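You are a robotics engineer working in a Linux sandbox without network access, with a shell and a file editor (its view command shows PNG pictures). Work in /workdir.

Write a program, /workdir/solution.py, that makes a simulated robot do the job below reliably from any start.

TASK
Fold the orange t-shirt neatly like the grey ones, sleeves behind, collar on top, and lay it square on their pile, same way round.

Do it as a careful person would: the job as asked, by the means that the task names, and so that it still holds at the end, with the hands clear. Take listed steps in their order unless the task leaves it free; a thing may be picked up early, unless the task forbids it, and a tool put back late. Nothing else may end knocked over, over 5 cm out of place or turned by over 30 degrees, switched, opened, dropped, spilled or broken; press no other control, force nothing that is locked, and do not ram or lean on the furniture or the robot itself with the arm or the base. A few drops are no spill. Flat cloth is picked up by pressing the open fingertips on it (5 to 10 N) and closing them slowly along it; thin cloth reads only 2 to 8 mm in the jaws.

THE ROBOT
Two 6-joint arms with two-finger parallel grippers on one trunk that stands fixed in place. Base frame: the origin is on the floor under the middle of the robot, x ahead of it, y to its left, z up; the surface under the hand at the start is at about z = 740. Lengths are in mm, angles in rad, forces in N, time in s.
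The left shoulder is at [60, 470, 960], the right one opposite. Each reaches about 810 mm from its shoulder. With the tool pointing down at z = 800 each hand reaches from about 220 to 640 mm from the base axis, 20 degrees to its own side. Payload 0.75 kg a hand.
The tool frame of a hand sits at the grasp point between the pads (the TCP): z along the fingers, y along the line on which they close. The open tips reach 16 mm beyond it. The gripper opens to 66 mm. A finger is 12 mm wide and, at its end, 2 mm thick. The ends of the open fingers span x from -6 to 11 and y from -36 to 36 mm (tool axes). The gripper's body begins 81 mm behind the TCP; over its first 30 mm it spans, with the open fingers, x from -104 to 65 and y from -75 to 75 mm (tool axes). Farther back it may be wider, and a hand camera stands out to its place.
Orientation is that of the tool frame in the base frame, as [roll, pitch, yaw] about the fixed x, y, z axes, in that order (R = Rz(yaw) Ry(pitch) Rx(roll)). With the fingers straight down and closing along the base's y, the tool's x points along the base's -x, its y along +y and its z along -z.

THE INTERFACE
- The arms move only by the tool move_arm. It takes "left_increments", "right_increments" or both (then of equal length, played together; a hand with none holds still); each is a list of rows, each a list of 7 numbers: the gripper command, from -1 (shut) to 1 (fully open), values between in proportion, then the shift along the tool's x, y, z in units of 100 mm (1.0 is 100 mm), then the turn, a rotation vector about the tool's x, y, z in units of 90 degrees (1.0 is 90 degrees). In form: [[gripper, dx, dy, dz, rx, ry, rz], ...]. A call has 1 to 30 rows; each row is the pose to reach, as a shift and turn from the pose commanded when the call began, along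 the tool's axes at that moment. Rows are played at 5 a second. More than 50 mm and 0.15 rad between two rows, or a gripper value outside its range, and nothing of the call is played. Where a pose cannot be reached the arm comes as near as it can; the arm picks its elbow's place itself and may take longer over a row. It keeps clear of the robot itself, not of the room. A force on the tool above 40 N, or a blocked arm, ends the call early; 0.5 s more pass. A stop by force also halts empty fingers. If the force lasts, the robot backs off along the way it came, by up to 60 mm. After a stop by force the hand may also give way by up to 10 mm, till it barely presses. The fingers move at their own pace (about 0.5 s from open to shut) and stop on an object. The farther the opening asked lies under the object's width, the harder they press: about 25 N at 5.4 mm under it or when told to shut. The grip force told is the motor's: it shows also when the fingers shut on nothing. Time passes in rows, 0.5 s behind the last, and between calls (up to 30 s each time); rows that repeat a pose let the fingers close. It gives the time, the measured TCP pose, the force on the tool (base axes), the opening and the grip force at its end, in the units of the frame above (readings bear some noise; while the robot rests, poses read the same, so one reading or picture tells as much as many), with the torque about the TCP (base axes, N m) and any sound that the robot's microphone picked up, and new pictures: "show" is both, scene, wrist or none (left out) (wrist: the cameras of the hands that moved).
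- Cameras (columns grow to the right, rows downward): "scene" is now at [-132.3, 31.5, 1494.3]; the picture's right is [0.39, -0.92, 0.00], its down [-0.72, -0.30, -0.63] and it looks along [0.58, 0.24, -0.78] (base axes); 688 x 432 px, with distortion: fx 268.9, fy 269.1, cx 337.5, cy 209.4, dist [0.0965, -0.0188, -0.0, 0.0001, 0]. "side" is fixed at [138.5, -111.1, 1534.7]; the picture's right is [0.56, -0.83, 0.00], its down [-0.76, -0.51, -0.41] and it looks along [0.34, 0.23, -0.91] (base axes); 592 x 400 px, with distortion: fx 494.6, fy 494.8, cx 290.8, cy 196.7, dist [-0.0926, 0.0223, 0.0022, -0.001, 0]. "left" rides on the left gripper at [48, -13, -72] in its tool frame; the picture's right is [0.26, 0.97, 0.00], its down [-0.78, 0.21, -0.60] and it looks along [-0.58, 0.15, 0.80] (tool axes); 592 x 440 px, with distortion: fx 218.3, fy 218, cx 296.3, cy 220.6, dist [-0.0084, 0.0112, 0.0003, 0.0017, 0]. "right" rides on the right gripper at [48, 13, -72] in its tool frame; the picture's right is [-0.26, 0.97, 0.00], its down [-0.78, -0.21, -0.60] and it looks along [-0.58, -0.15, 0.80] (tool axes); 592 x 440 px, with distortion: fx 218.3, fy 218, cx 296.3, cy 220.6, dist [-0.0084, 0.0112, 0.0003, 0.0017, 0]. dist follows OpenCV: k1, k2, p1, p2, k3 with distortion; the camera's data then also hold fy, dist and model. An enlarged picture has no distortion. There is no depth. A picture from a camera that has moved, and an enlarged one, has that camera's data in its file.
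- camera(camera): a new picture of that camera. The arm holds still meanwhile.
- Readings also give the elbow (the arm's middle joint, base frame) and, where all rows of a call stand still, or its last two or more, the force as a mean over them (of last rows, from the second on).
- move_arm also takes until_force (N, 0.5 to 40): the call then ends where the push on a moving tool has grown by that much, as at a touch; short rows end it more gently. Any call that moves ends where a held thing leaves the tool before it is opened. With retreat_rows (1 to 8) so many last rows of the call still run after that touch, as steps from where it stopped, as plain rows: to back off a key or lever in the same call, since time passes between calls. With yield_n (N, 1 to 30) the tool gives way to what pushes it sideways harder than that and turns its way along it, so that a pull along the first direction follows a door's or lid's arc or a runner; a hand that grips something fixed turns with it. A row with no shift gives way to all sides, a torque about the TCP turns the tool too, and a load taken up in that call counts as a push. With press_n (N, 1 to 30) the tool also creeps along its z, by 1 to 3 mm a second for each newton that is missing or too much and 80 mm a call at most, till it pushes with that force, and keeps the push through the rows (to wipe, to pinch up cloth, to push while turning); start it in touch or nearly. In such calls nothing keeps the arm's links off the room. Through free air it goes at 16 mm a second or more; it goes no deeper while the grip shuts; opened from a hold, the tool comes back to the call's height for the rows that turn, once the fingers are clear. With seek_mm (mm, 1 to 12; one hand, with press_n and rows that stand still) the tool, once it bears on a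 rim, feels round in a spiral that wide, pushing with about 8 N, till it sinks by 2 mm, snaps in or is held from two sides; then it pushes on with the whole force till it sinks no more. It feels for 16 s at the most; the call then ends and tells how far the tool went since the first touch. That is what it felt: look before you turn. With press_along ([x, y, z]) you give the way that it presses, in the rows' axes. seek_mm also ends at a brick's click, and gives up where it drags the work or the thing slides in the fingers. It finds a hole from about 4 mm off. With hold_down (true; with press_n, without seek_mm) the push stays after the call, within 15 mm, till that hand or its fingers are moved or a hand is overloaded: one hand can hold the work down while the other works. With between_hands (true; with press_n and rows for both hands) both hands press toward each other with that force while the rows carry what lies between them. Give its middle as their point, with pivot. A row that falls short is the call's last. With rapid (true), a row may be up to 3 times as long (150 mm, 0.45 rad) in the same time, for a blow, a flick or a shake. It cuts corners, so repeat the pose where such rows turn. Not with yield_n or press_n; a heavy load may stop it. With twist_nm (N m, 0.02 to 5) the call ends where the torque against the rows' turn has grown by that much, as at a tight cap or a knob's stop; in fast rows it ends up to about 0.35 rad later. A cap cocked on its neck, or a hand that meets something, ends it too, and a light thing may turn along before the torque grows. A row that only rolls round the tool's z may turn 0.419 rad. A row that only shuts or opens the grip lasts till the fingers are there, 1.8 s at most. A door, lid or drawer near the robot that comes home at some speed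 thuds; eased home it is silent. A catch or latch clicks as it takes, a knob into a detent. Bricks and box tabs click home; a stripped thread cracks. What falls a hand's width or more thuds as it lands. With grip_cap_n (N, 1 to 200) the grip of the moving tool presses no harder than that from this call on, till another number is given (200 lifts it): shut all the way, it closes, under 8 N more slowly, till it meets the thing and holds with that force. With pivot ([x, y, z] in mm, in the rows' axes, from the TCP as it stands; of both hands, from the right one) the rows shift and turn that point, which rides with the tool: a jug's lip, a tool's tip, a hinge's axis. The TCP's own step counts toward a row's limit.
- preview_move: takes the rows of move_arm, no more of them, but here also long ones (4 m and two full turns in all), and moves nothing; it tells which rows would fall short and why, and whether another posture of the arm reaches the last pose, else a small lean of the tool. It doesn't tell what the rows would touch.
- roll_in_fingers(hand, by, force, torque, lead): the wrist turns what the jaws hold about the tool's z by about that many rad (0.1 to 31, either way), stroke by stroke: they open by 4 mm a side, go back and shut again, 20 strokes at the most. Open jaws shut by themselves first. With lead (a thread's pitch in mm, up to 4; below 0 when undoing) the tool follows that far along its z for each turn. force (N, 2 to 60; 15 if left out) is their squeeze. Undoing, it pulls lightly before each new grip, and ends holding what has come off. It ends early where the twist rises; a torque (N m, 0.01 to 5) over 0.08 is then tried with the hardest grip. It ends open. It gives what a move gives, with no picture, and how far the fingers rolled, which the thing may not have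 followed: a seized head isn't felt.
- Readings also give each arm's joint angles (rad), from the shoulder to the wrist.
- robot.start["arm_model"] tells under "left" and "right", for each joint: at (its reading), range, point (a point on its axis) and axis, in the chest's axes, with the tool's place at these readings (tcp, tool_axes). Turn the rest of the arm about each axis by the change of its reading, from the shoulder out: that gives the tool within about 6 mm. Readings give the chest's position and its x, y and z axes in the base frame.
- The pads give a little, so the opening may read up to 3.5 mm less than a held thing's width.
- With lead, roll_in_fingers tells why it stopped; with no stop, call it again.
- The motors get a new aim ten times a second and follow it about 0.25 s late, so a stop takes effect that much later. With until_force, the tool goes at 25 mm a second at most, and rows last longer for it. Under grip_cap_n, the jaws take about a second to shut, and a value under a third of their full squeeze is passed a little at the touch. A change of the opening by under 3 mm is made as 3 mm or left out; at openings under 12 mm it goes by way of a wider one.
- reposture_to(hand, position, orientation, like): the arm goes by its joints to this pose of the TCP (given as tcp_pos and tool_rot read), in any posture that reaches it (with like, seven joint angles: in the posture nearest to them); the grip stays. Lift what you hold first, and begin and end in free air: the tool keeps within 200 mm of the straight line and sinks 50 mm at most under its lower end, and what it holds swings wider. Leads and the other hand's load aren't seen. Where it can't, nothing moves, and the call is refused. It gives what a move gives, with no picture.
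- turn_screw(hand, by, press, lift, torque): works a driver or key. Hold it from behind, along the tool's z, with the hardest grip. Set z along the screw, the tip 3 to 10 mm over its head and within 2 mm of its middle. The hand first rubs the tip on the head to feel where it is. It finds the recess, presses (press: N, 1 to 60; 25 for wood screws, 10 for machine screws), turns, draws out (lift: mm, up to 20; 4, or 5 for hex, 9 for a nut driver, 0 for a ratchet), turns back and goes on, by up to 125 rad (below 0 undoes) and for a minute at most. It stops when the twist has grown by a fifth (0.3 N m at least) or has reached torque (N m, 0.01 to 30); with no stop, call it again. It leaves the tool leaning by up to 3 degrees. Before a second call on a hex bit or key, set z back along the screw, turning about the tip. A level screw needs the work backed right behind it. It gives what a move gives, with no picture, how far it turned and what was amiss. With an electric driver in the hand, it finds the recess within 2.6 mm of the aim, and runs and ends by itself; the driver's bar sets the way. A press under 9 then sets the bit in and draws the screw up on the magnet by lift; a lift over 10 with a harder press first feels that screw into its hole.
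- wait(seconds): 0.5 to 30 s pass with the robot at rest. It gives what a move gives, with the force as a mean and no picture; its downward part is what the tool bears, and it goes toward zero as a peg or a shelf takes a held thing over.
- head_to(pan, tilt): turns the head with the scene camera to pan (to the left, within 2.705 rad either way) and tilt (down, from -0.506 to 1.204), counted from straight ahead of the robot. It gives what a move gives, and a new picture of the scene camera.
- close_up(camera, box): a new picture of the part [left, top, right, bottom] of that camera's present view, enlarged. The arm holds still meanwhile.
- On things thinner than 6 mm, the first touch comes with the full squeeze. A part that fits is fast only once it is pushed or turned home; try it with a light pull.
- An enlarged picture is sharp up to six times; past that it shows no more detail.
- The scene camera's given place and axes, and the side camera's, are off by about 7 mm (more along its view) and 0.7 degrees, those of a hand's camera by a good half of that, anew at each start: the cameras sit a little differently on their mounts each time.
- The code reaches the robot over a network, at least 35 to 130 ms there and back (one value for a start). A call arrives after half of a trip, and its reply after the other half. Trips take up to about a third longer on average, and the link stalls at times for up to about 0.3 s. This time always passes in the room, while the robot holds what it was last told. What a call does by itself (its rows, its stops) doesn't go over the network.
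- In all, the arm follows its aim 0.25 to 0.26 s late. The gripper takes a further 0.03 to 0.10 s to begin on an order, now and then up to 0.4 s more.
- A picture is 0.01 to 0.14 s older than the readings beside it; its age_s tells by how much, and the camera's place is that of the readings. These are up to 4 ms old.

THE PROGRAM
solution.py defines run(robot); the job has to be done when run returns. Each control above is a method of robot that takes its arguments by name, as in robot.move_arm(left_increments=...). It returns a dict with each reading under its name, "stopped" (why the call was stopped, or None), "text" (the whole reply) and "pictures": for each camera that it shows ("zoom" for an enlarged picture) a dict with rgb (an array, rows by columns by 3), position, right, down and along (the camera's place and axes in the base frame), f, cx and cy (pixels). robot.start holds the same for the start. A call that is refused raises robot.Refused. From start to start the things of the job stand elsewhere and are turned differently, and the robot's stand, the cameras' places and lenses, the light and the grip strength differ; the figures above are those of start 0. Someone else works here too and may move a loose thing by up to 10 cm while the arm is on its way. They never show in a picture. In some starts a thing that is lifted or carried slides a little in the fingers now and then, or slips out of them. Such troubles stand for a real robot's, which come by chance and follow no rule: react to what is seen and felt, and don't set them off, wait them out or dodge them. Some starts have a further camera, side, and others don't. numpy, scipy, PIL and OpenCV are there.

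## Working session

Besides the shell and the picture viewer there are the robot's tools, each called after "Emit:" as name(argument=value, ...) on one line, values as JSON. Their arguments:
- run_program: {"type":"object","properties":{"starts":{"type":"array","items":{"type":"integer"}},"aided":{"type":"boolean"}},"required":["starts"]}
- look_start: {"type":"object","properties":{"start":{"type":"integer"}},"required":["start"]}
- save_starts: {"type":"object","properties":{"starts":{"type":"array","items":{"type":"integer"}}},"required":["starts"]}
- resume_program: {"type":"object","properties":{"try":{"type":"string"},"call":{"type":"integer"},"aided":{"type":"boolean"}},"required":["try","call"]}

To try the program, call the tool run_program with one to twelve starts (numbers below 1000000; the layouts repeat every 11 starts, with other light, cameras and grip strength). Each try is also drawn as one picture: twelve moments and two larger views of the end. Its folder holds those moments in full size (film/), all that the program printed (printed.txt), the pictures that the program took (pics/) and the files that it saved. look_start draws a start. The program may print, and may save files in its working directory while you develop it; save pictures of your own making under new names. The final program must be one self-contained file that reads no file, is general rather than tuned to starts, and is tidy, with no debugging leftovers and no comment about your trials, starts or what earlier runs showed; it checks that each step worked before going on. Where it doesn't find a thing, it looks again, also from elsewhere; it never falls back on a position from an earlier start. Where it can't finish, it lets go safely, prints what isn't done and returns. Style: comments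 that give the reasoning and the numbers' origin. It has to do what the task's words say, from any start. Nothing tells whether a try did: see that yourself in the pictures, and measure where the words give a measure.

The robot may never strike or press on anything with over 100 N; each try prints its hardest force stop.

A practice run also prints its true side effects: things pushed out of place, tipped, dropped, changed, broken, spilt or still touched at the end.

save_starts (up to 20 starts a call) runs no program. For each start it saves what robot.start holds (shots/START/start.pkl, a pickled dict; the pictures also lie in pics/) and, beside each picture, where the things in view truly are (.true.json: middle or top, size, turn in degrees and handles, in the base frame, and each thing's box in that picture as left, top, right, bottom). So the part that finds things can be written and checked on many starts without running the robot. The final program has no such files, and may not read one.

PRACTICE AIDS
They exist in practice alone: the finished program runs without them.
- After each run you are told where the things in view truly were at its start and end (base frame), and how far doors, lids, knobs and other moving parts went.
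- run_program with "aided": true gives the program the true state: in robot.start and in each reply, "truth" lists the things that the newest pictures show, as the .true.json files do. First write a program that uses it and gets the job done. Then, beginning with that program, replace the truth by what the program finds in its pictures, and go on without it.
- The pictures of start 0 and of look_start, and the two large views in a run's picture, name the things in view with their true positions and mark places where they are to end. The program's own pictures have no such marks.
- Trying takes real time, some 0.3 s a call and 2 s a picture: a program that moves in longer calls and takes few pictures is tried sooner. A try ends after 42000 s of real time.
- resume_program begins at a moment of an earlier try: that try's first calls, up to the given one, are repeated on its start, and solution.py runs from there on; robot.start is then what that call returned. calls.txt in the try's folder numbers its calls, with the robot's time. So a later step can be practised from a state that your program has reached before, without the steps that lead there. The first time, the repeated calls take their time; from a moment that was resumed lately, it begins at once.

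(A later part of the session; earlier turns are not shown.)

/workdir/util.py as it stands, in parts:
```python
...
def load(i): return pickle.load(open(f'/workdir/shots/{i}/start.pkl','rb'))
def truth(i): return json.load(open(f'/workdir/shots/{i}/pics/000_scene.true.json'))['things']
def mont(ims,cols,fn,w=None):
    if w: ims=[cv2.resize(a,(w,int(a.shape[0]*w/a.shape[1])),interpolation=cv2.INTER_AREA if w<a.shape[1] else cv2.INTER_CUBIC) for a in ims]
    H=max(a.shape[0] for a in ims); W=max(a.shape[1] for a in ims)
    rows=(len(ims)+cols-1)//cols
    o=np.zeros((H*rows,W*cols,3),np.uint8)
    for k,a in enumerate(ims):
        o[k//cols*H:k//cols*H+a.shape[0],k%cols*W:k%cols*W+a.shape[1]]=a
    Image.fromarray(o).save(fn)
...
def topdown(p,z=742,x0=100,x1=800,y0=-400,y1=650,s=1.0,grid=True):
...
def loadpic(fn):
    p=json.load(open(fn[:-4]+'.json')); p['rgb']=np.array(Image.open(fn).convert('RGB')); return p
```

View /workdir/tmp/a.png

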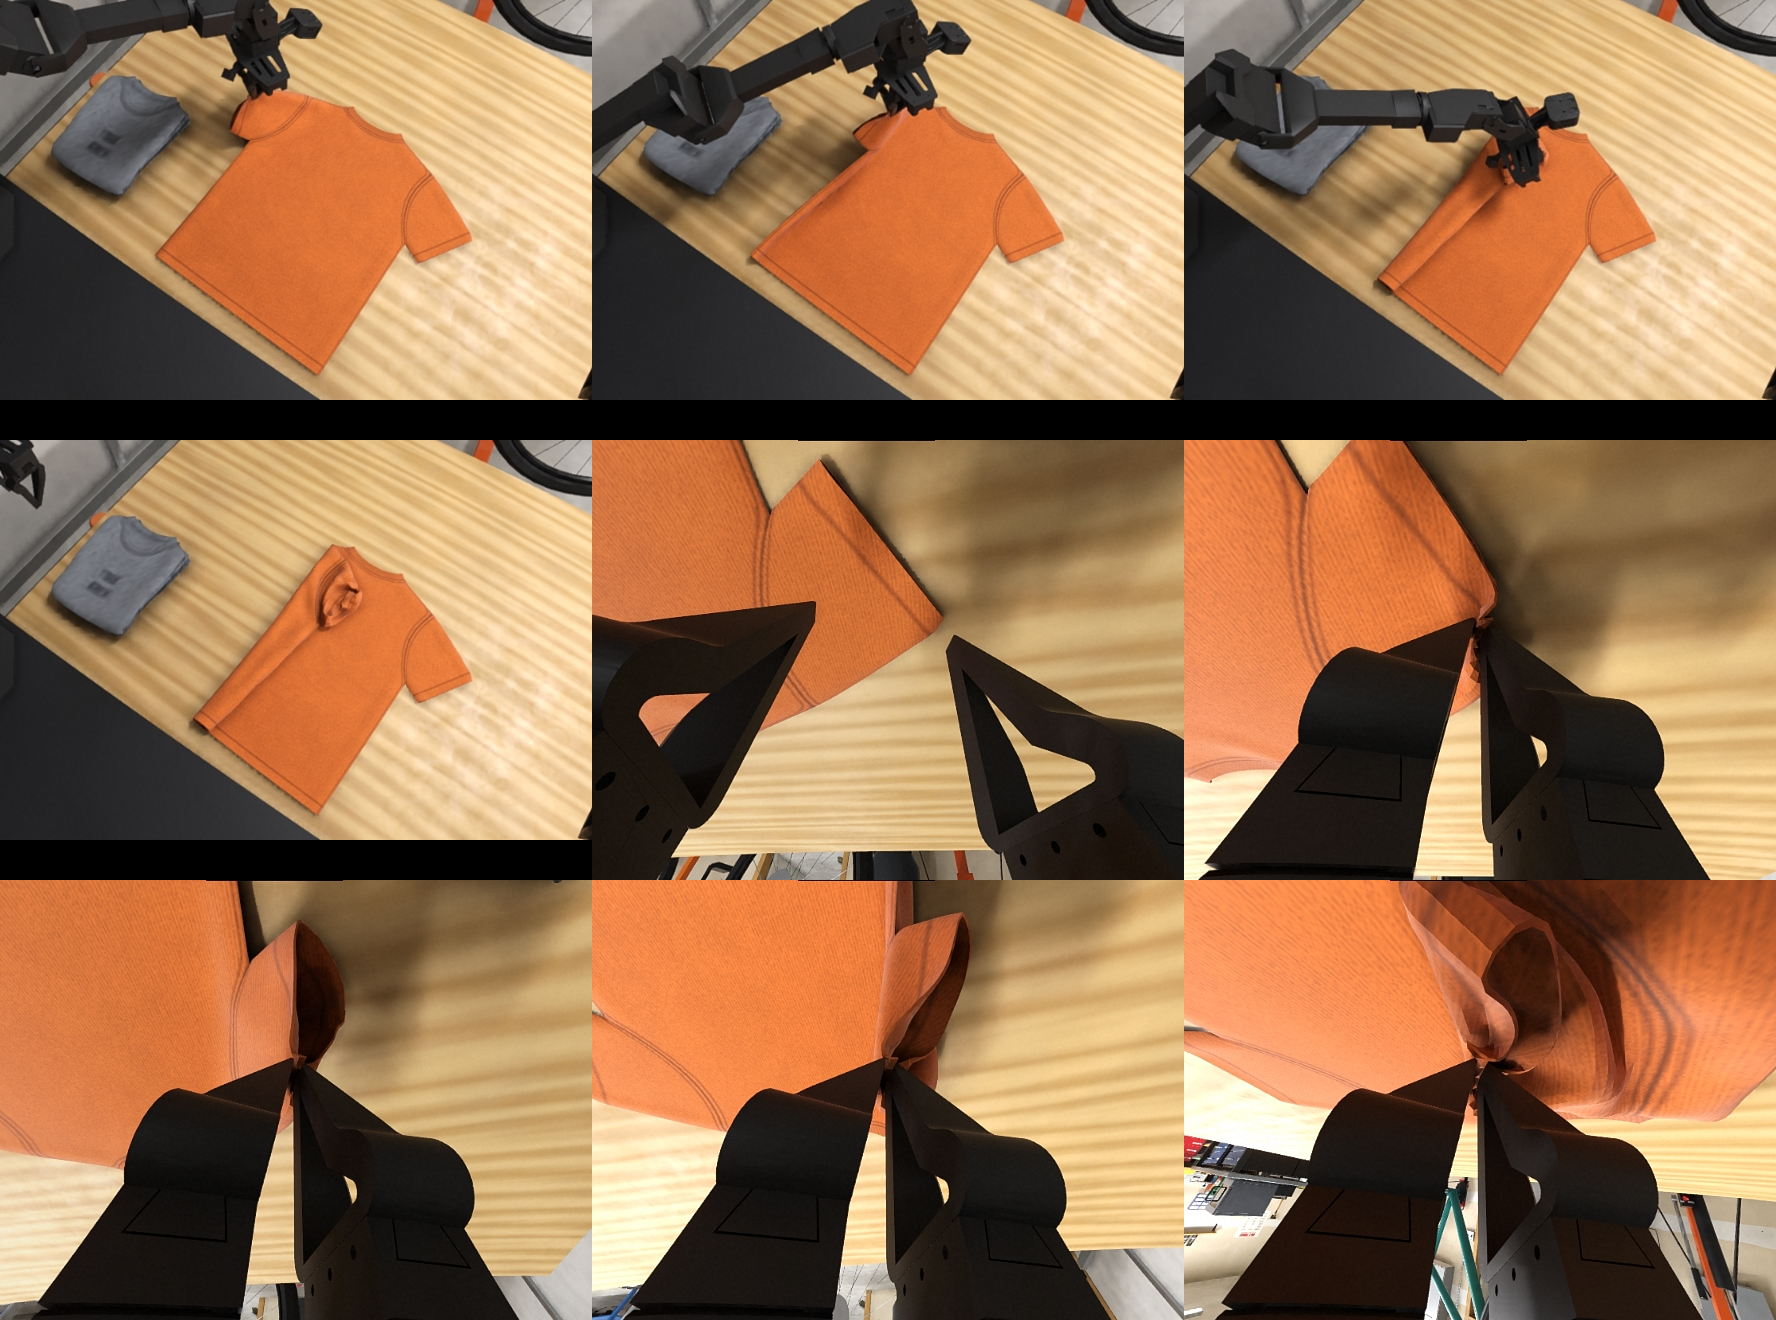

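Emit:
save_starts(starts=[21,32,43,54,65,76])

```text
shots/21: start.pkl, pics/000_scene.true.json, pics/000_right.true.json, pics/000_left.true.json, pics/000_side.true.json
shots/32: start.pkl, pics/000_scene.true.json, pics/000_right.true.json, pics/000_left.true.json, pics/000_side.true.json
shots/43: start.pkl, pics/000_scene.true.json, pics/000_right.true.json, pics/000_left.true.json, pics/000_side.true.json
shots/54: start.pkl, pics/000_scene.true.json, pics/000_right.true.json, pics/000_left.true.json, pics/000_side.true.json
shots/65: start.pkl, pics/000_scene.true.json, pics/000_right.true.json, pics/000_left.true.json, pics/000_side.true.json
shots/76: start.pkl, pics/000_scene.true.json, pics/000_right.true.json, pics/000_left.true.json, pics/000_side.true.json
```

```bash
cd /workdir; python3 -c "
from util import *
for i in (10,21,32,43,54,65,76):
  s=load(i);print(i,s['left_tcp_pos'],[(c,p['f']) for c,p in s['pictures'].items()],truth(i)[0]['own_corners'])
d='runs/002_start0/pics/'
mont([topdown(loadpic(d+'004_left.png'),x0=420,x1=680,y0=120,y1=380,s=2),topdown(loadpic(d+'003_zoom.png'),x0=180,x1=700,y0=-250,y1=530,s=1)],2,'tmp/a.png')
"; cat runs/002_start0/pics/003_zoom.json
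```

```text
10 [369.6, 195.0, 1011.4] [('scene', 284.1), ('right', 218.3), ('left', 218.3), ('side', 494.6)] [[205.0, -174.0, 742.0], [212.0, 159.0, 742.0], [560.0, 238.0, 743.0], [550.0, -267.0, 743.0]]
21 [266.5, 113.5, 1075.2] [('scene', 291.2), ('right', 218.3), ('left', 218.3), ('side', 494.6)] [[205.0, -174.0, 742.0], [212.0, 159.0, 742.0], [560.0, 238.0, 743.0], [550.0, -267.0, 743.0]]
32 [362.2, 208.2, 1029.3] [('scene', 292.5), ('right', 218.3), ('left', 218.3), ('side', 494.6)] [[205.0, -174.0, 742.0], [212.0, 159.0, 742.0], [560.0, 238.0, 743.0], [550.0, -267.0, 743.0]]
43 [271.4, 100.6, 1067.0] [('scene', 276.4), ('right', 218.3), ('left', 218.3), ('side', 494.6)] [[206.0, -174.0, 742.0], [212.0, 159.0, 742.0], [560.0, 238.0, 743.0], [550.0, -266.0, 743.0]]
54 [365.0, 202.9, 1020.4] [('scene', 293.1), ('right', 218.3), ('left', 218.3), ('side', 494.6)] [[205.0, -174.0, 742.0], [212.0, 159.0, 742.0], [560.0, 238.0, 743.0], [550.0, -267.0, 743.0]]
65 [368.5, 196.3, 993.2] [('scene', 282.5), ('right', 218.3), ('left', 218.3), ('side', 494.6)] [[206.0, -174.0, 742.0], [212.0, 159.0, 742.0], [560.0, 238.0, 743.0], [550.0, -266.0, 743.0]]
76 [318.5, 153.9, 1045.1] [('scene', 258.0), ('right', 218.3), ('left', 218.3), ('side', 494.6)] [[205.0, -174.0, 742.0], [212.0, 159.0, 742.0], [560.0, 238.0, 743.0], [550.0, -267.0, 743.0]]
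{"position": [-131.1, 15.6, 1489.7], "right": [0.2009, -0.9796, 0.0], "down": [-0.7965, -0.1634, -0.5822], "along": [0.5703, 0.117, -0.8131], "f": 494.7, "cx": 305.8, "cy": 233.0, "age_s": 0.026}
```

View /workdir/tmp/a.png

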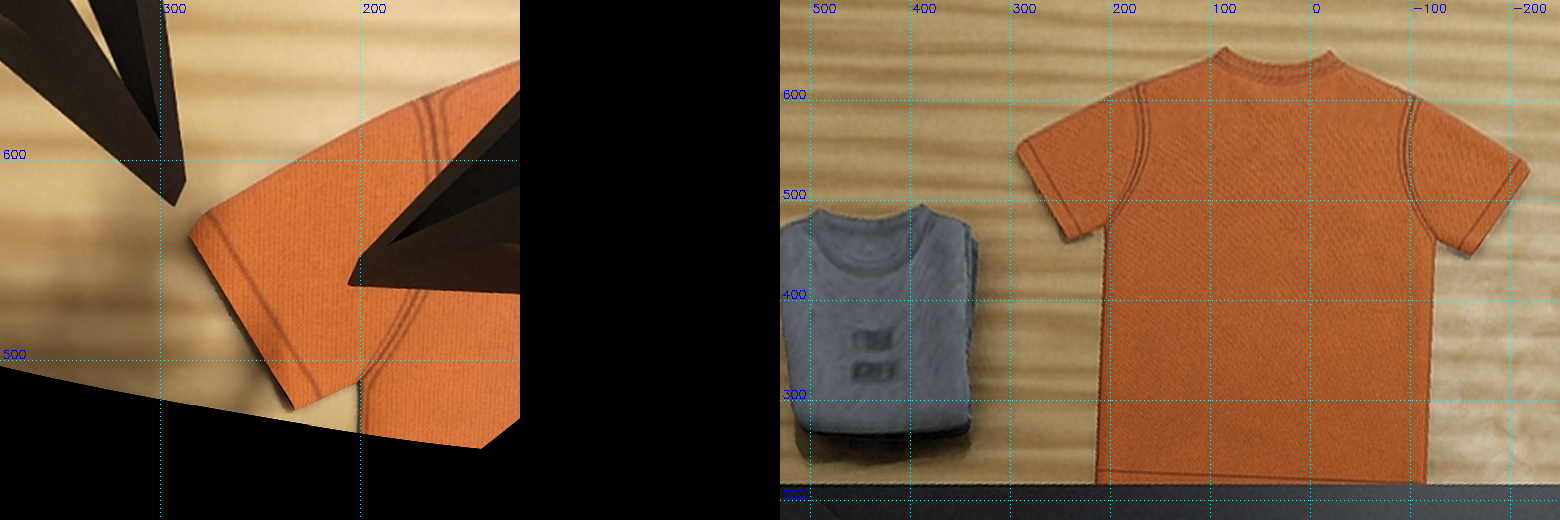

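```bash
cd /workdir; cat > lib0.py <<'E'
import time, json, pickle
import numpy as np, cv2
from scipy.spatial.transform import Rotation as Rot, Slerp
from PIL import Image
np.set_printoptions(precision=1, suppress=True, linewidth=200)
SH={'left':np.array([60.,470,960]),'right':np.array([60.,-470,960])}
SGN={'left':1,'right':-1}
DOWN=Rot.from_euler('xyz',[np.pi,0,np.pi])
ZT=741.
def unit(a): a=np.radians(a); return np.array([np.cos(a),np.sin(a),0.])
def ori(yaw=0.,tilt=0.,toward=None):
    """yaw: heading of the tool's -x (deg); tilt: tips swing toward the heading 'toward'"""
    if toward is None: toward=yaw
    return Rot.from_rotvec(unit(toward-90)*np.radians(tilt))*Rot.from_euler('z',yaw,degrees=True)*DOWN
def radial(h,p): d=np.asarray(p)[:2]-SH[h][:2]; return np.degrees(np.arctan2(d[1],d[0]))
def stretch(h,tip,R): return np.linalg.norm(tip-R.apply([0,0,216.])-SH[h])
def need(h,tip,yaw,toward=None,lim=592,t0=0):
    for t in np.arange(t0,70,1.):
        if stretch(h,np.asarray(tip,float),ori(yaw,t,toward))<=lim: return t
    print('OUT OF REACH',h,tip); return 60.
TIP=np.array([2.5,0,16.])
class Bot:
    """poses are those of the fingertips' middle"""
    def __init__(s,robot):
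        s.r=robot; s.last=robot.start; s.cmd={}; s.g={}
        for h in SH:
            s.cmd[h]=s.meas(h); s.g[h]=1. if s.last[h+'_width']>60 else (-1. if s.last[h+'_width']<12 else s.last[h+'_width']/33-1)
        s.t0=time.time()
    def meas(s,h):
        R=Rot.from_euler('xyz',s.last[h+'_tool_rot'])
        return np.array(s.last[h+'_tcp_pos'],float)+R.apply(TIP),R
    def sync(s,h,k=1.):
        p,R=s.meas(h); c,C=s.cmd[h]
        s.cmd[h]=(c+k*(p-c),Rot.from_rotvec(k*(R*C.inv()).as_rotvec())*C)
    def rep(s,tag,hs):
        L=s.last
        for h in hs:
            p,R=s.meas(h); c,C=s.cmd[h]
            print(f"{tag:8s} t={L['t']:.1f} rt={time.time()-s.t0:.0f} {h[0]} p={p} e={p-c} er={np.degrees((R*C.inv()).as_rotvec())} F={L.get(h+'_mean force') or L[h+'_wrist_force']} w={L[h+'_width']} ff={L[h+'_finger_force']}"+(f" st={L['stopped']}" if L['stopped'] else ''))
    def play(s,rows,tag='',**kw):
        n=max(len(v) for v in rows.values())
        for h,v in rows.items():
            m=max(stretch(h,p,R) for p,R,g in v)
            if m>603: print('STRETCH',tag,h,m)
        for a in range(0,n,30):
            args={}
            for h,v in rows.items():
                v=(v+[v[-1]]*n)[:n][a:a+30]
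                p0,R0=s.cmd[h]; q0=p0-R0.apply(TIP)
                args[h+'_increments']=[[float(np.clip(g,-1,1))]+[float(x) for x in R0.inv().apply(p-R.apply(TIP)-q0)/100]+[float(x) for x in (R0.inv()*R).as_rotvec()/(np.pi/2)] for p,R,g in v]
                s.cmd[h]=v[-1][:2]; s.g[h]=v[-1][2]
            k=dict(kw)
            if a+30<n: k.pop('show',None)
            s.last=s.r.move_arm(**args,**k)
            s.rep(tag,rows)
            if s.last['stopped']: break
        return s.last
    def line(s,h,p=None,R=None,g=None,n=None,step=40,frm=None):
        p0,R0,g0=frm or (*s.cmd[h],s.g[h])
        p=p0 if p is None else np.array(p,float); R=R0 if R is None else R; g=g0 if g is None else g
        rv=(R*R0.inv()).as_rotvec()
        m=max(1,int(np.ceil(np.linalg.norm(p-p0)/step)),int(np.ceil(np.linalg.norm(rv)/0.14)))
        n=max(n or 1,m)
        return [(p0+(p-p0)*k/n,Rot.from_rotvec(rv*k/n)*R0,g0+(g-g0)*k/n) for k in range(1,n+1)]
    def path(s,h,ways,step=40):
        """ways: (p,R,g[,n])"""
        rows=[]
        for w in ways: rows+=s.line(h,*w,step=step,frm=rows[-1] if rows else None)
        return rows
    def paths(s,tag,step=40,kw={},**hs):
        rows={h:[] for h in hs}
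        for i in range(len(next(iter(hs.values())))):
            f={h:rows[h][-1] if rows[h] else None for h in hs}
            n=max(len(s.line(h,*hs[h][i],step=step,frm=f[h])) for h in hs)
            for h in hs: rows[h]+=s.line(h,*(tuple(hs[h][i])+(None,)*3)[:3],n=n,step=step,frm=f[h])
        return s.play(rows,tag,**kw)
    def go(s,tag='go',step=40,kw={},**hs):
        return s.paths(tag,step,kw,**{h:[v] for h,v in hs.items()})
    def snap(s,*cams):
        out=[]
        for c in cams:
            try: out.append(s.r.camera(camera=c))
            except s.r.Refused as e: print('refused',e)
        return out
    def truth(s):
        for r in (s.last,):
            for t in r.get('truth',[]):
                if 'orange' in t['name']: print('TRUTH',{k:v for k,v in t.items() if k not in('name','box')}); return t
def G(w): return w/33.-1
def Z(z): return np.array([0,0,z*1.])
def frame(t):
    c=np.array(t['own_corners'],float); o=(c[0]+c[1])/2; o[2]=ZT
    v=c[1]-c[0]; v[2]=0; v/=np.linalg.norm(v); u=np.array([v[1],-v[0],0])
    return (lambda a,b,z=0: o+u*a+v*b+Z(z)), np.degrees(np.arctan2(u[1],u[0]))
E
cat > exp.py <<'E'
def pinch(b,h,P,R,w=66,shift=np.zeros(3),depth=12):
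    b.paths('above',**{h:[(P+Z(70),R,G(w)),(P+Z(20),R,None,3)]})
    b.sync(h,0.6)
    b.paths('press',kw=dict(show='wrist'),**{h:[(P+Z(4),R,None,1),(P-Z(depth),R,None,3),(None,None,None,1)]})
    b.paths('close',kw=dict(show='wrist'),**{h:[(P-Z(depth)+shift,R,G(14),5),(P-Z(depth-2)+shift,R,-1,1),(P-Z(depth-4)+shift,R,-1,2)]})
def fold(b,h,P,Q,yaw,H,zend=14,sweep=25,t0=0):
    d=(Q-P)/np.linalg.norm(Q-P)
    E=Q+d*sweep+Z(zend)
    tw=radial(h,E)
    tE=max(t0,need(h,E,yaw,tw),need(h,Q+Z(60),yaw,tw))
    ways=[]
    N=10
    for k in range(1,N+1):
        a=np.pi*k/N
        p=P+(Q-P)*(1-np.cos(a))/2+Z(H*np.sin(a)+zend*k/N)
        t=max(t0+(tE-t0)*min(1,k/8),need(h,p,yaw,tw))
        ways.append((p,ori(yaw,t,tw),None))
    print('tilt',tE)
    b.paths('arc1',step=30,kw=dict(show='wrist'),**{h:ways[:6]}); b.snap('side')
    b.paths('arc2',step=30,kw=dict(show='wrist'),**{h:ways[6:]}); b.snap('side')
    R=b.cmd[h][1]
    b.paths('rel',**{h:[(Q+Z(zend+1),R,G(24),2),(E+Z(2),R,None,3),(E+Z(50)-d*10,ori(yaw,max(tE,need(h,E+Z(50)-d*10,yaw,tw)),tw),None,2),(P+Z(170),ori(yaw,need(h,P+Z(170),yaw,tw),tw),1)]})
def run(robot):
    b=Bot(robot)
    var={284.1:1,291.2:2,292.5:3,276.4:4}[robot.start['pictures']['scene']['f']]
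    print('variant',var)
    W,th=frame(b.truth())
    print(robot.preview_move(left_increments=[[1,0,0,0,0,0,0],[1,-5,0,0,0,0,0]])['text'][:900])
    robot.head_to(pan=0.1,tilt=0.95)
    park={'left':([330,420,1000],ori(0),1),'right':([330,-420,1000],ori(0),1)}
    b.go(**park)
    F=88
    for h in ('left','right'):
        s=SGN[h]
        b.sync(h,0.6)
        if var==3:
            P=W(60,s*158); Q=W(60,s*(2*F-158)); yaw=th
            pinch(b,h,P,ori(yaw),w=44)
            fold(b,h,P,Q,yaw,55,sweep=10)
            b.snap('side')
        if var in(1,3):
            P=W(298,s*225); Q=W(298,s*(2*F-225)); yaw=th+s*25
            pinch(b,h,P,ori(yaw),w=44)
            fold(b,h,P,Q,yaw,110)
        if var==2:
            P=W(310,s*178); Q=W(310,s*(2*F-178-12)); yaw=th
            pinch(b,h,P,ori(yaw),w=44)
            fold(b,h,P,Q,yaw,80,sweep=0)
        if var==4:
            P=W(215,s*158); Q=W(215,s*(2*F-158-8)); yaw=th
            pinch(b,h,P,ori(yaw),w=44)
            fold(b,h,P,Q,yaw,70,sweep=10)
        b.go(**{h:park[h]},kw=dict(show='scene'))
        b.snap('side'); b.truth()
        robot.close_up(camera='scene',box=[230,110,490,275])
E
cat lib0.py exp.py > solution.py
```

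```text
(no output)
```

Emit:
run_program(starts=[10,21,32,43], aided=true)

```text
start 10: the program ran to its end; ended at 40 s after 25 calls; force stops 0; side effects: none; picture: runs/004_start10/film.png
truly, at the start (base frame, mm): orange t-shirt middle [440.0, -12.0, 742.0], its own corners (two of the hem, then the upper outer ends) [[205.0, -174.0, 742.0], [212.0, 159.0, 742.0], [560.0, 238.0, 743.0], [550.0, -267.0, 743.0]], the middle of its top edge [643.0, -16.0, 742.0], 100% lying open; folded grey t-shirt middle [335.0, 375.0, 771.0], turned -89.0 degrees; folded grey t-shirt middle [345.0, 379.0, 750.0], turned -91.0 degrees
truly, at the end (base frame, mm): orange t-shirt middle [440.0, -13.0, 750.0], its own corners (two of the hem, then the upper outer ends) [[267.0, -137.0, 742.0], [276.0, 121.0, 742.0], [498.0, -20.0, 749.0], [542.0, 92.0, 745.0]], the middle of its top edge [642.0, -31.0, 742.0], 45% lying open; folded grey t-shirt middle [335.0, 375.0, 771.0], turned -89.0 degrees; folded grey t-shirt middle [345.0, 379.0, 750.0], turned -91.0 degrees
er=[-0.4  0.3 -0.2] F=[4.9, -0.9, 0.7] w=65.9 ff=0.0
go       t=3.3 rt=8 r p=[ 331.5 -417.9  998.7] e=[ 1.5  2.1 -1.3] er=[ 0.6 -0.1 -0.1] F=[5.1, 1.1, 0.9] w=65.9 ff=0.1
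above    t=6.2 rt=14 l p=[513.8 211.9 767. ] e=[2.6 0.7 6. ] er=[-0.3 -0.3  0.2] F=[0.4, -0.3, 2.3] w=43.0 ff=0.1
press    t=7.8 rt=33 l p=[515.9 210.5 742.6] e=[ 4.7 -0.7 13.6] er=[-0.5 -1.   0.3] F=[-6.5, 3.1, 15.9] w=42.4 ff=0.0
close    t=10.4 rt=80 l p=[516.2 205.8 742.8] e=[ 5.  -5.4  9.8] er=[-0.7 -1.3  0.2] F=[2.6, -1.8, 10.8] w=4.3 ff=6.0
tilt 35.0
arc1     t=13.4 rt=125 l p=[502.8  34.9 850.1] e=[-4.6  3.  -3.9] er=[0.6 0.4 0. ] F=[-5.6, 5.4, 0.6] w=3.8 ff=4.4
arc2     t=15.6 rt=154 l p=[506.2 -57.6 752.4] e=[ 0.8  5.2 -2.6] er=[ 0.8 -0.1  0.1] F=[-6.5, 8.4, 4.5] w=3.8 ff=5.2
rel      t=19.3 rt=188 l p=[506.7 213.3 893.9] e=[ -4.4   2.1 -17.1] er=[0.9 1.4 0.4] F=[1.9, -1.1, -2.6] w=65.9 ff=0.0
go       t=21.4 rt=193 l p=[330.4 418.8 997.3] e=[ 0.4 -1.2 -2.7] er=[-0.1  0.  -0.1] F=[4.7, -1.6, 0.8] w=65.9 ff=0.1
TRUTH {'centre': [441.0, -53.0, 746.0], 'corners': [[211.0, -172.0, 742.0], [547.0, -268.0, 742.0], [654.0, 22.0, 754.0], [274.0, 122.0, 743.0]], 'top_z': 789.0, 'own_corners': [[211.0, -172.0, 742.0], [274.0, 122.0, 743.0], [500.0, -45.0, 782.0], [557.0, -260.0, 742.0]], 'lies_open': 0.73, 'neck': [642.0, -10.0, 742.0]}
above    t=24.4 rt=198 r p=[ 504.3 -237.2  768. ] e=[2.6 1.5 7. ] er=[ 0.3 -0.4 -0. ] F=[1.5, 0.4, 2.3] w=44.0 ff=0.1
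press    t=25.9 rt=213 r p=[ 505.7 -236.5  741.3] e=[ 4.   2.3 12.3] er=[ 0.5 -0.8  0.2] F=[-7.9, -4.7, 18.5] w=43.4 ff=0.0
close    t=28.3 rt=250 r p=[ 508.2 -230.9  741.6] e=[6.5 7.8 8.6] er=[ 1.1 -1.6  0.1] F=[2.6, 2.7, 11.9] w=4.9 ff=4.3
tilt 29.0
arc1     t=31.3 rt=293 r p=[500.7 -63.3 849.2] e=[-4.8 -3.9 -4.8] er=[-0.8  0.7  0.4] F=[-5.7, -5.2, 0.2] w=2.9 ff=28.2
arc2     t=33.5 rt=330 r p=[506.7  29.9 750.4] e=[-0.8 -5.3 -4.6] er=[-1.   0.7 -0.2] F=[-7.5, -8.5, 2.7] w=2.9 ff=27.8
rel      t=38.0 rt=379 r p=[ 502.5 -238.5  898.5] e=[  0.8   0.3 -12.5] er=[-0.3  0.8 -0.5] F=[9.3, 4.8, 0.4] w=65.9 ff=0.1
go       t=40.1 rt=383 r p=[ 332.3 -419.4  996.7] e=[ 2.3  0.6 -3.3] er=[ 0.1  0.1 -0. ] F=[4.8, 0.9, 1.2] w=65.9 ff=0.1
TRUTH {'centre': [440.0, -13.0, 750.0], 'corners': [[221.0, 76.0, 744.0], [267.0, -137.0, 742.0], [654.0, -64.0, 754.0], [531.0, 99.0, 745.0]], 'top_z': 777.0, 'own_corners': [[267.0, -137.0, 742.0], [276.0, 121.0, 742.0], [498.0, -20.0, 749.0], [542.0, 92.0, 745.0]], 'lies_open': 0.45, 'neck': [642.0, -31.0, 742.0]}

start 21: the program ran to its end; ended at 40 s after 25 calls; force stops 0; side effects: none; picture: runs/004_start21/film.png
truly, at the start (base frame, mm): orange t-shirt middle [440.0, -12.0, 742.0], its own corners (two of the hem, then the upper outer ends) [[205.0, -174.0, 742.0], [212.0, 159.0, 742.0], [560.0, 238.0, 743.0], [550.0, -267.0, 743.0]], the middle of its top edge [643.0, -16.0, 742.0], 100% lying open; folded grey t-shirt middle [335.0, 375.0, 771.0], turned -89.0 degrees; folded grey t-shirt middle [345.0, 379.0, 750.0], turned -91.0 degrees
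truly, at the end (base frame, mm): orange t-shirt middle [450.0, -11.0, 750.0], its own corners (two of the hem, then the upper outer ends) [[219.0, -45.0, 747.0], [241.0, 96.0, 750.0], [554.0, 24.0, 761.0], [512.0, -54.0, 766.0]], the middle of its top edge [645.0, -5.0, 742.0], 47% lying open; folded grey t-shirt middle [335.0, 375.0, 771.0], turned -89.0 degrees; folded grey t-shirt middle [345.0, 379.0, 750.0], turned -91.0 degrees
2 -1.7] er=[-0.7  0.7 -0.1] F=[4.4, -0.5, 2.2] w=65.9 ff=0.0
go       t=3.5 rt=7 r p=[ 330.3 -418.5 1001.2] e=[0.3 1.5 1.2] er=[0.5 0.3 0. ] F=[5.0, 0.1, 0.1] w=65.9 ff=0.0
above    t=6.8 rt=12 l p=[523.1 163.1 764.2] e=[ 1.  -0.8  3.2] er=[-0.1 -0.1 -0.1] F=[-2.4, 2.4, 1.5] w=43.2 ff=0.1
press    t=8.4 rt=29 l p=[526.9 160.5 743. ] e=[ 4.7 -3.5 14. ] er=[-0.7 -1.  -0.4] F=[-7.7, 5.2, 16.1] w=42.9 ff=0.0
close    t=11.6 rt=87 l p=[527.6 156.2 742.6] e=[ 5.4 -7.7  9.6] er=[-0.8 -1.3 -0.3] F=[3.9, -3.8, 11.9] w=5.1 ff=4.7
tilt 24.0
arc1     t=13.9 rt=123 l p=[518.2  43.  824. ] e=[-1.4  4.7 -1.5] er=[ 0.8  0.5 -0. ] F=[-7.6, 6.3, 0.7] w=2.9 ff=33.5
arc2     t=15.4 rt=149 l p=[521.7 -24.4 752.6] e=[ 3.5  3.6 -2.4] er=[0.6 0.3 0.2] F=[-10.2, 9.8, 2.7] w=2.9 ff=33.1
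rel      t=19.3 rt=191 l p=[524.9 167.1 892.1] e=[  2.7   3.1 -18.9] er=[0.8 1.6 0.5] F=[1.1, 0.0, -3.2] w=65.6 ff=0.1
go       t=21.8 rt=195 l p=[332.3 418.3 996.3] e=[ 2.3 -1.7 -3.7] er=[-0.2 -0.2 -0.2] F=[4.6, -0.8, 0.5] w=65.6 ff=0.1
TRUTH {'centre': [450.0, -30.0, 746.0], 'corners': [[219.0, -159.0, 742.0], [554.0, -247.0, 742.0], [657.0, 65.0, 746.0], [252.0, 125.0, 742.0]], 'top_z': 775.0, 'own_corners': [[219.0, -159.0, 742.0], [240.0, 99.0, 751.0], [551.0, 38.0, 762.0], [564.0, -239.0, 741.0]], 'lies_open': 0.72, 'neck': [643.0, 14.0, 742.0]}
above    t=25.1 rt=202 r p=[ 521.1 -191.1  766. ] e=[6.4 0.9 5. ] er=[ 0.2 -0.6 -0.1] F=[1.8, 0.6, 3.3] w=43.2 ff=0.0
press    t=26.7 rt=219 r p=[ 519.9 -189.4  741.8] e=[ 5.2  2.6 12.8] er=[ 0.5 -0.9 -0.1] F=[-8.4, -4.6, 18.9] w=43.5 ff=0.6
close    t=29.2 rt=259 r p=[ 522.  -189.   741.8] e=[7.3 3.  8.8] er=[ 0.6 -1.4  0. ] F=[0.3, 0.4, 13.2] w=4.2 ff=5.1
tilt 18.0
arc1     t=31.5 rt=292 r p=[511.7 -69.4 822.1] e=[-5.6 -3.1 -3.4] er=[-0.5  0.5  0.5] F=[-7.7, -6.7, 0.5] w=3.8 ff=4.3
arc2     t=33.1 rt=314 r p=[516.5  -5.4 751.6] e=[-2.2 -5.4 -3.4] er=[-0.8  0.3  0.1] F=[-8.7, -9.3, 3.3] w=3.8 ff=4.5
rel      t=37.7 rt=381 r p=[ 510.8 -190.8  895.3] e=[ -3.9   1.2 -15.7] er=[-0.5  1.3 -0.2] F=[7.4, 4.7, -2.0] w=65.6 ff=0.2
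go       t=39.9 rt=386 r p=[ 332.1 -418.4  993.6] e=[ 2.1  1.6 -6.4] er=[ 0.2  0.3 -0.2] F=[4.7, 0.6, 1.7] w=65.6 ff=0.1
TRUTH {'centre': [450.0, -11.0, 750.0], 'corners': [[222.0, -93.0, 753.0], [643.0, -83.0, 748.0], [659.0, 47.0, 746.0], [253.0, 123.0, 744.0]], 'top_z': 795.0, 'own_corners': [[219.0, -45.0, 747.0], [241.0, 96.0, 750.0], [554.0, 24.0, 761.0], [512.0, -54.0, 766.0]], 'lies_open': 0.47, 'neck': [645.0, -5.0, 742.0]}

start 32: the program ran to its end; ended at 69 s after 43 calls; force stops 1, the hardest at 45 N; side effects: none; picture: runs/004_start32/film.png
truly, at the start (base frame, mm): orange t-shirt middle [440.0, -12.0, 742.0], its own corners (two of the hem, then the upper outer ends) [[205.0, -174.0, 742.0], [212.0, 159.0, 742.0], [560.0, 238.0, 743.0], [550.0, -267.0, 743.0]], the middle of its top edge [643.0, -16.0, 742.0], 100% lying open; folded grey t-shirt middle [335.0, 375.0, 771.0], turned -89.0 degrees; folded grey t-shirt middle [345.0, 379.0, 750.0], turned -91.0 degrees
truly, at the end (base frame, mm): orange t-shirt middle [410.0, -13.0, 746.0], its own corners (two of the hem, then the upper outer ends) [[200.0, -22.0, 761.0], [236.0, 40.0, 754.0], [493.0, 203.0, 741.0], [463.0, -242.0, 742.0]], the middle of its top edge [612.0, -22.0, 742.0], 72% lying open; folded grey t-shirt middle [335.0, 375.0, 771.0], turned -89.0 degrees; folded grey t-shirt middle [345.0, 379.0, 750.0], turned -91.0 degrees
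t=281 l p=[332.7 417.9 996.5] e=[ 2.7 -2.1 -3.5] er=[-0.1  0.1  0.3] F=[4.3, -2.3, 0.9] w=66.0 ff=0.1
TRUTH {'centre': [427.0, -19.0, 744.0], 'corners': [[193.0, -156.0, 742.0], [525.0, -268.0, 742.0], [641.0, 42.0, 742.0], [211.0, 79.0, 743.0]], 'top_z': 769.0, 'own_corners': [[193.0, -156.0, 742.0], [248.0, 57.0, 756.0], [500.0, 213.0, 741.0], [535.0, -261.0, 742.0]], 'lies_open': 0.88, 'neck': [627.0, -13.0, 742.0]}
above    t=40.0 rt=287 r p=[ 269.8 -165.6  765.7] e=[4.6 1.1 4.7] er=[ 0.2 -0.6  0. ] F=[0.5, 1.0, 1.9] w=44.5 ff=0.0
press    t=41.6 rt=302 r p=[ 269.5 -164.5  739.4] e=[ 4.4  2.2 10.4] er=[ 0.6 -0.9  0. ] F=[-4.6, -8.2, 27.0] w=44.1 ff=0.0
close    t=43.9 rt=334 r p=[ 270.8 -155.9  739.9] e=[ 5.7 10.8  6.9] er=[ 1.9 -1.5 -0.1] F=[1.4, 3.8, 12.9] w=2.7 ff=22.5
tilt 0
arc1     t=45.7 rt=360 r p=[266.7 -79.9 798.9] e=[-0.4 -4.7 -2.8] er=[-0.4 -0.2  0.2] F=[-3.5, -5.3, 2.0] w=2.5 ff=22.8
arc2     t=47.2 rt=382 r p=[268.5 -32.7 752.6] e=[ 0.4 -5.9 -2.4] er=[-0.9 -0.1 -0. ] F=[-2.3, -7.2, 2.6] w=2.5 ff=22.7
rel      t=50.8 rt=413 r p=[ 265.5 -165.2  903.3] e=[ 0.3  1.6 -7.7] er=[-0.8  0.   0.2] F=[2.9, 5.6, -0.8] w=65.5 ff=0.0
above    t=53.5 rt=417 r p=[ 502.4 -239.7  762.9] e=[ 0.7 -1.   1.9] er=[-0.  -0.1  0.3] F=[-0.9, 0.0, 1.8] w=43.6 ff=0.1
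press    t=55.1 rt=423 r p=[ 503.1 -238.5  740.6] e=[ 1.4  0.2 11.6] er=[ 0.2 -0.2 -0.1] F=[-10.6, -5.8, 23.6] w=45.4 ff=4.2
close    t=57.5 rt=432 r p=[ 501.9 -242.3  740.5] e=[ 0.2 -3.6  7.5] er=[-0.4  0.5 -0.2] F=[-1.3, -1.4, 0.5] w=26.2 ff=0.2 st=stopped in row 4 (right hand): the force on the tool passed its limit at 45 N (the readings are from after the stop); the commanded pose is now the measured one
tilt 29.0
arc1     t=60.7 rt=437 r p=[504.9 -64.6 860.7] e=[-0.6 -5.1  6.7] er=[-0.9  0.4 -0.2] F=[-4.5, -3.1, 0.9] w=0.0 ff=16.5
arc2     t=62.9 rt=441 r p=[509.1  28.1 760.1] e=[ 1.6 -7.1  5.1] er=[-1.1  0.6 -0.2] F=[-6.7, -8.5, 2.2] w=0.0 ff=16.6
rel      t=67.0 rt=448 r p=[ 503.6 -240.3  910.1] e=[ 1.9 -1.6 -0.9] er=[-0.5  0.8 -0.7] F=[9.8, 4.6, -0.2] w=66.0 ff=0.1
go       t=69.0 rt=452 r p=[ 333.1 -419.5 1009.5] e=[3.1 0.5 9.5] er=[-0.   0.  -0.6] F=[4.7, 1.7, 2.2] w=66.0 ff=0.0
TRUTH {'centre': [410.0, -13.0, 746.0], 'corners': [[196.0, -79.0, 745.0], [451.0, -246.0, 743.0], [632.0, 31.0, 742.0], [482.0, 210.0, 744.0]], 'top_z': 773.0, 'own_corners': [[200.0, -22.0, 761.0], [236.0, 40.0, 754.0], [493.0, 203.0, 741.0], [463.0, -242.0, 742.0]], 'lies_open': 0.72, 'neck': [612.0, -22.0, 742.0]}

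start 43: the program ran to its end; ended at 38 s after 25 calls; force stops 0; side effects: none; picture: runs/004_start43/film.png
truly, at the start (base frame, mm): orange t-shirt middle [440.0, -12.0, 742.0], its own corners (two of the hem, then the upper outer ends) [[206.0, -174.0, 742.0], [212.0, 159.0, 742.0], [560.0, 238.0, 743.0], [550.0, -266.0, 743.0]], the middle of its top edge [643.0, -16.0, 742.0], 100% lying open; folded grey t-shirt middle [335.0, 375.0, 771.0], turned -89.0 degrees; folded grey t-shirt middle [345.0, 379.0, 750.0], turned -91.0 degrees
truly, at the end (base frame, mm): orange t-shirt middle [432.0, -11.0, 748.0], its own corners (two of the hem, then the upper outer ends) [[275.0, -147.0, 742.0], [283.0, 147.0, 745.0], [453.0, 123.0, 741.0], [449.0, -154.0, 741.0]], the middle of its top edge [633.0, -18.0, 742.0], 60% lying open; folded grey t-shirt middle [335.0, 375.0, 771.0], turned -89.0 degrees; folded grey t-shirt middle [345.0, 379.0, 750.0], turned -91.0 degrees
0.4  0.8 -0.1] F=[5.3, -1.8, 1.3] w=65.9 ff=0.0
go       t=3.9 rt=6 r p=[ 330.6 -418.7  997.9] e=[ 0.6  1.3 -2.1] er=[ 0.7  0.9 -0.2] F=[4.9, 0.6, 1.8] w=65.9 ff=0.0
above    t=7.0 rt=11 l p=[429.1 144.2 766.8] e=[ 2.2 -2.4  5.8] er=[-0.6 -0.6  0. ] F=[1.4, -0.2, 1.6] w=43.5 ff=0.0
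press    t=8.6 rt=27 l p=[430.4 143.5 743.3] e=[ 3.5 -3.1 14.3] er=[-0.7 -0.9 -0.5] F=[-6.3, 4.6, 19.2] w=42.8 ff=0.0
close    t=11.4 rt=75 l p=[430.3 137.3 742.9] e=[ 3.5 -9.4  9.9] er=[-1.1 -1.3 -0.3] F=[1.7, -3.0, 13.0] w=3.6 ff=22.8
tilt 4.0
arc1     t=13.5 rt=108 l p=[424.2  52.2 814.9] e=[-0.9  2.4 -1. ] er=[ 0.7  0.1 -0.3] F=[-5.2, 6.1, 1.2] w=3.6 ff=23.2
arc2     t=15.1 rt=132 l p=[425.2   1.5 754.7] e=[ 1.1  2.9 -0.3] er=[ 0.9  0.3 -0. ] F=[-5.8, 9.1, 1.9] w=3.6 ff=23.0
rel      t=18.5 rt=167 l p=[427.5 144.9 900.4] e=[  0.7  -1.7 -10.6] er=[0.7 0.4 0.2] F=[7.4, -5.9, -0.4] w=65.9 ff=0.0
go       t=20.7 rt=171 l p=[330.7 417.6 999.7] e=[ 0.7 -2.4 -0.3] er=[0.  0.  0.1] F=[4.7, -0.7, -0.2] w=65.9 ff=0.1
TRUTH {'centre': [436.0, -25.0, 746.0], 'corners': [[210.0, -160.0, 742.0], [537.0, -258.0, 743.0], [653.0, 55.0, 744.0], [279.0, 146.0, 756.0]], 'top_z': 778.0, 'own_corners': [[210.0, -160.0, 742.0], [279.0, 146.0, 756.0], [455.0, 129.0, 741.0], [547.0, -251.0, 742.0]], 'lies_open': 0.81, 'neck': [638.0, 1.0, 742.0]}
above    t=24.0 rt=177 r p=[ 424.5 -169.1  768.3] e=[3.4 0.2 7.3] er=[ 0.2 -0.6  0. ] F=[0.2, 0.5, 1.8] w=43.9 ff=0.1
press    t=25.6 rt=190 r p=[ 425.4 -166.   740.7] e=[ 4.3  3.3 11.7] er=[ 0.8 -0.7  0.1] F=[-6.7, -5.9, 18.6] w=43.0 ff=0.0
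close    t=28.3 rt=228 r p=[ 424.5 -158.5  741.4] e=[ 3.4 10.8  8.4] er=[ 1.2 -1.2  0.4] F=[-0.9, 0.6, 10.6] w=3.1 ff=6.5
tilt 0
arc1     t=30.3 rt=260 r p=[419.8 -71.8 813.2] e=[-3.1  0.7 -2.8] er=[-0.3  0.1  0.3] F=[-5.8, -7.5, 1.0] w=2.9 ff=5.5
arc2     t=31.9 rt=281 r p=[422.2 -23.5 751.1] e=[-1.6 -2.1 -3.9] er=[-0.7  0.3  0.1] F=[-7.1, -7.9, 1.7] w=2.9 ff=5.9
rel      t=35.7 rt=324 r p=[ 422.1 -168.9  896.8] e=[  0.9   0.4 -14.2] er=[-0.6  0.5 -0.1] F=[7.0, 5.8, -1.6] w=65.5 ff=0.1
go       t=37.9 rt=329 r p=[ 332.4 -417.7  993.5] e=[ 2.4  2.3 -6.5] er=[ 0.4  0.2 -0.1] F=[5.0, 1.4, 0.4] w=65.5 ff=0.1
TRUTH {'centre': [432.0, -11.0, 748.0], 'corners': [[227.0, -96.0, 747.0], [631.0, -88.0, 750.0], [650.0, 37.0, 744.0], [283.0, 147.0, 745.0]], 'top_z': 776.0, 'own_corners': [[275.0, -147.0, 742.0], [283.0, 147.0, 745.0], [453.0, 123.0, 741.0], [449.0, -154.0, 741.0]], 'lies_open': 0.6, 'neck': [633.0, -18.0, 742.0]}
```

```bash
cd /workdir; ls runs; for d in runs/00[3-6]*; do echo $d; ls $d/pics | grep png | tr '\n' ' '; done; cat runs/003*/printed.txt | cut -c1-250
```

```text
002_start0
004_start10
004_start21
004_start32
004_start43
runs/004_start10
000_left.png 000_right.png 000_scene.png 000_side.png 002_scene.png 006_left.png 007_left.png 008_left.png 010_side.png 011_left.png 012_side.png 015_scene.png 016_side.png 017_zoom.png 019_right.png 020_right.png 022_right.png 023_side.png 024_right.png 026_side.png 028_scene.png 029_side.png 030_zoom.png runs/004_start21
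000_left.png 000_right.png 000_scene.png 000_side.png 002_scene.png 006_left.png 007_left.png 008_left.png 010_side.png 011_left.png 012_side.png 015_scene.png 016_side.png 017_zoom.png 019_right.png 020_right.png 022_right.png 023_side.png 024_right.png 025_side.png 028_scene.png 029_side.png 030_zoom.png runs/004_start32
000_left.png 000_right.png 000_scene.png 000_side.png 002_scene.png 006_left.png 007_left.png 009_left.png 010_side.png 011_left.png 012_side.png 015_side.png 017_left.png 018_left.png 020_left.png 021_side.png 022_left.png 024_side.png 026_scene.png 027_side.png 028_zoom.png 030_right.png 031_right.png 033_right.png 034_side.png 035_right.png 036_side.png 039_side.png 041_right.png 042_right.png 044_right.png 045_side.png 046_right.png 048_side.png 050_scene.png 051_side.png 052_zoom.png runs/004_start43
000_left.png 000_right.png 000_scene.png 000_side.png 002_scene.png 006_left.png 007_left.png 008_left.png 010_side.png 011_left.png 012_side.png 014_scene.png 015_side.png 016_zoom.png 018_right.png 019_right.png 021_right.png 022_side.png 023_right.png 024_side.png 027_scene.png 028_side.png 029_zoom.png cat: 'runs/003*/printed.txt': No such file or directory
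```

```bash
cd /workdir; cat >> util.py <<'E'
import glob
def pics(run,cam): return sorted(glob.glob(f'/workdir/runs/{run}/pics/*_{cam}.png'))
def lab(a,t):
    a=np.ascontiguousarray(a); cv2.putText(a,t,(4,a.shape[0]-6),0,0.6,(255,255,255),3); cv2.putText(a,t,(4,a.shape[0]-6),0,0.6,(0,0,160),1); return a
E
python3 -c "
from util import *
ims=[]
for r in (10,21,32,43):
  f=pics(f'004_start{r}','side')[1:]
  if r==32: f=[f[i] for i in (1,2,4,5,8,11)]
  ims+=[lab(topdown(loadpic(x),z=750,x0=160,x1=700,y0=-300,y1=280,s=0.56,grid=False),f'{r} '+x[-12:-9]) for x in f]
mont(ims,6,'tmp/a.png')
ims=[]
for r in (10,21,32,43):
  f=pics(f'004_start{r}','left')[1:5]
  ims+=[lab(loadpic(x)['rgb'],f'{r} '+x[-12:-9]) for x in f]
mont(ims,4,'tmp/b.png',w=420)
"
```

```text
(no output)
```

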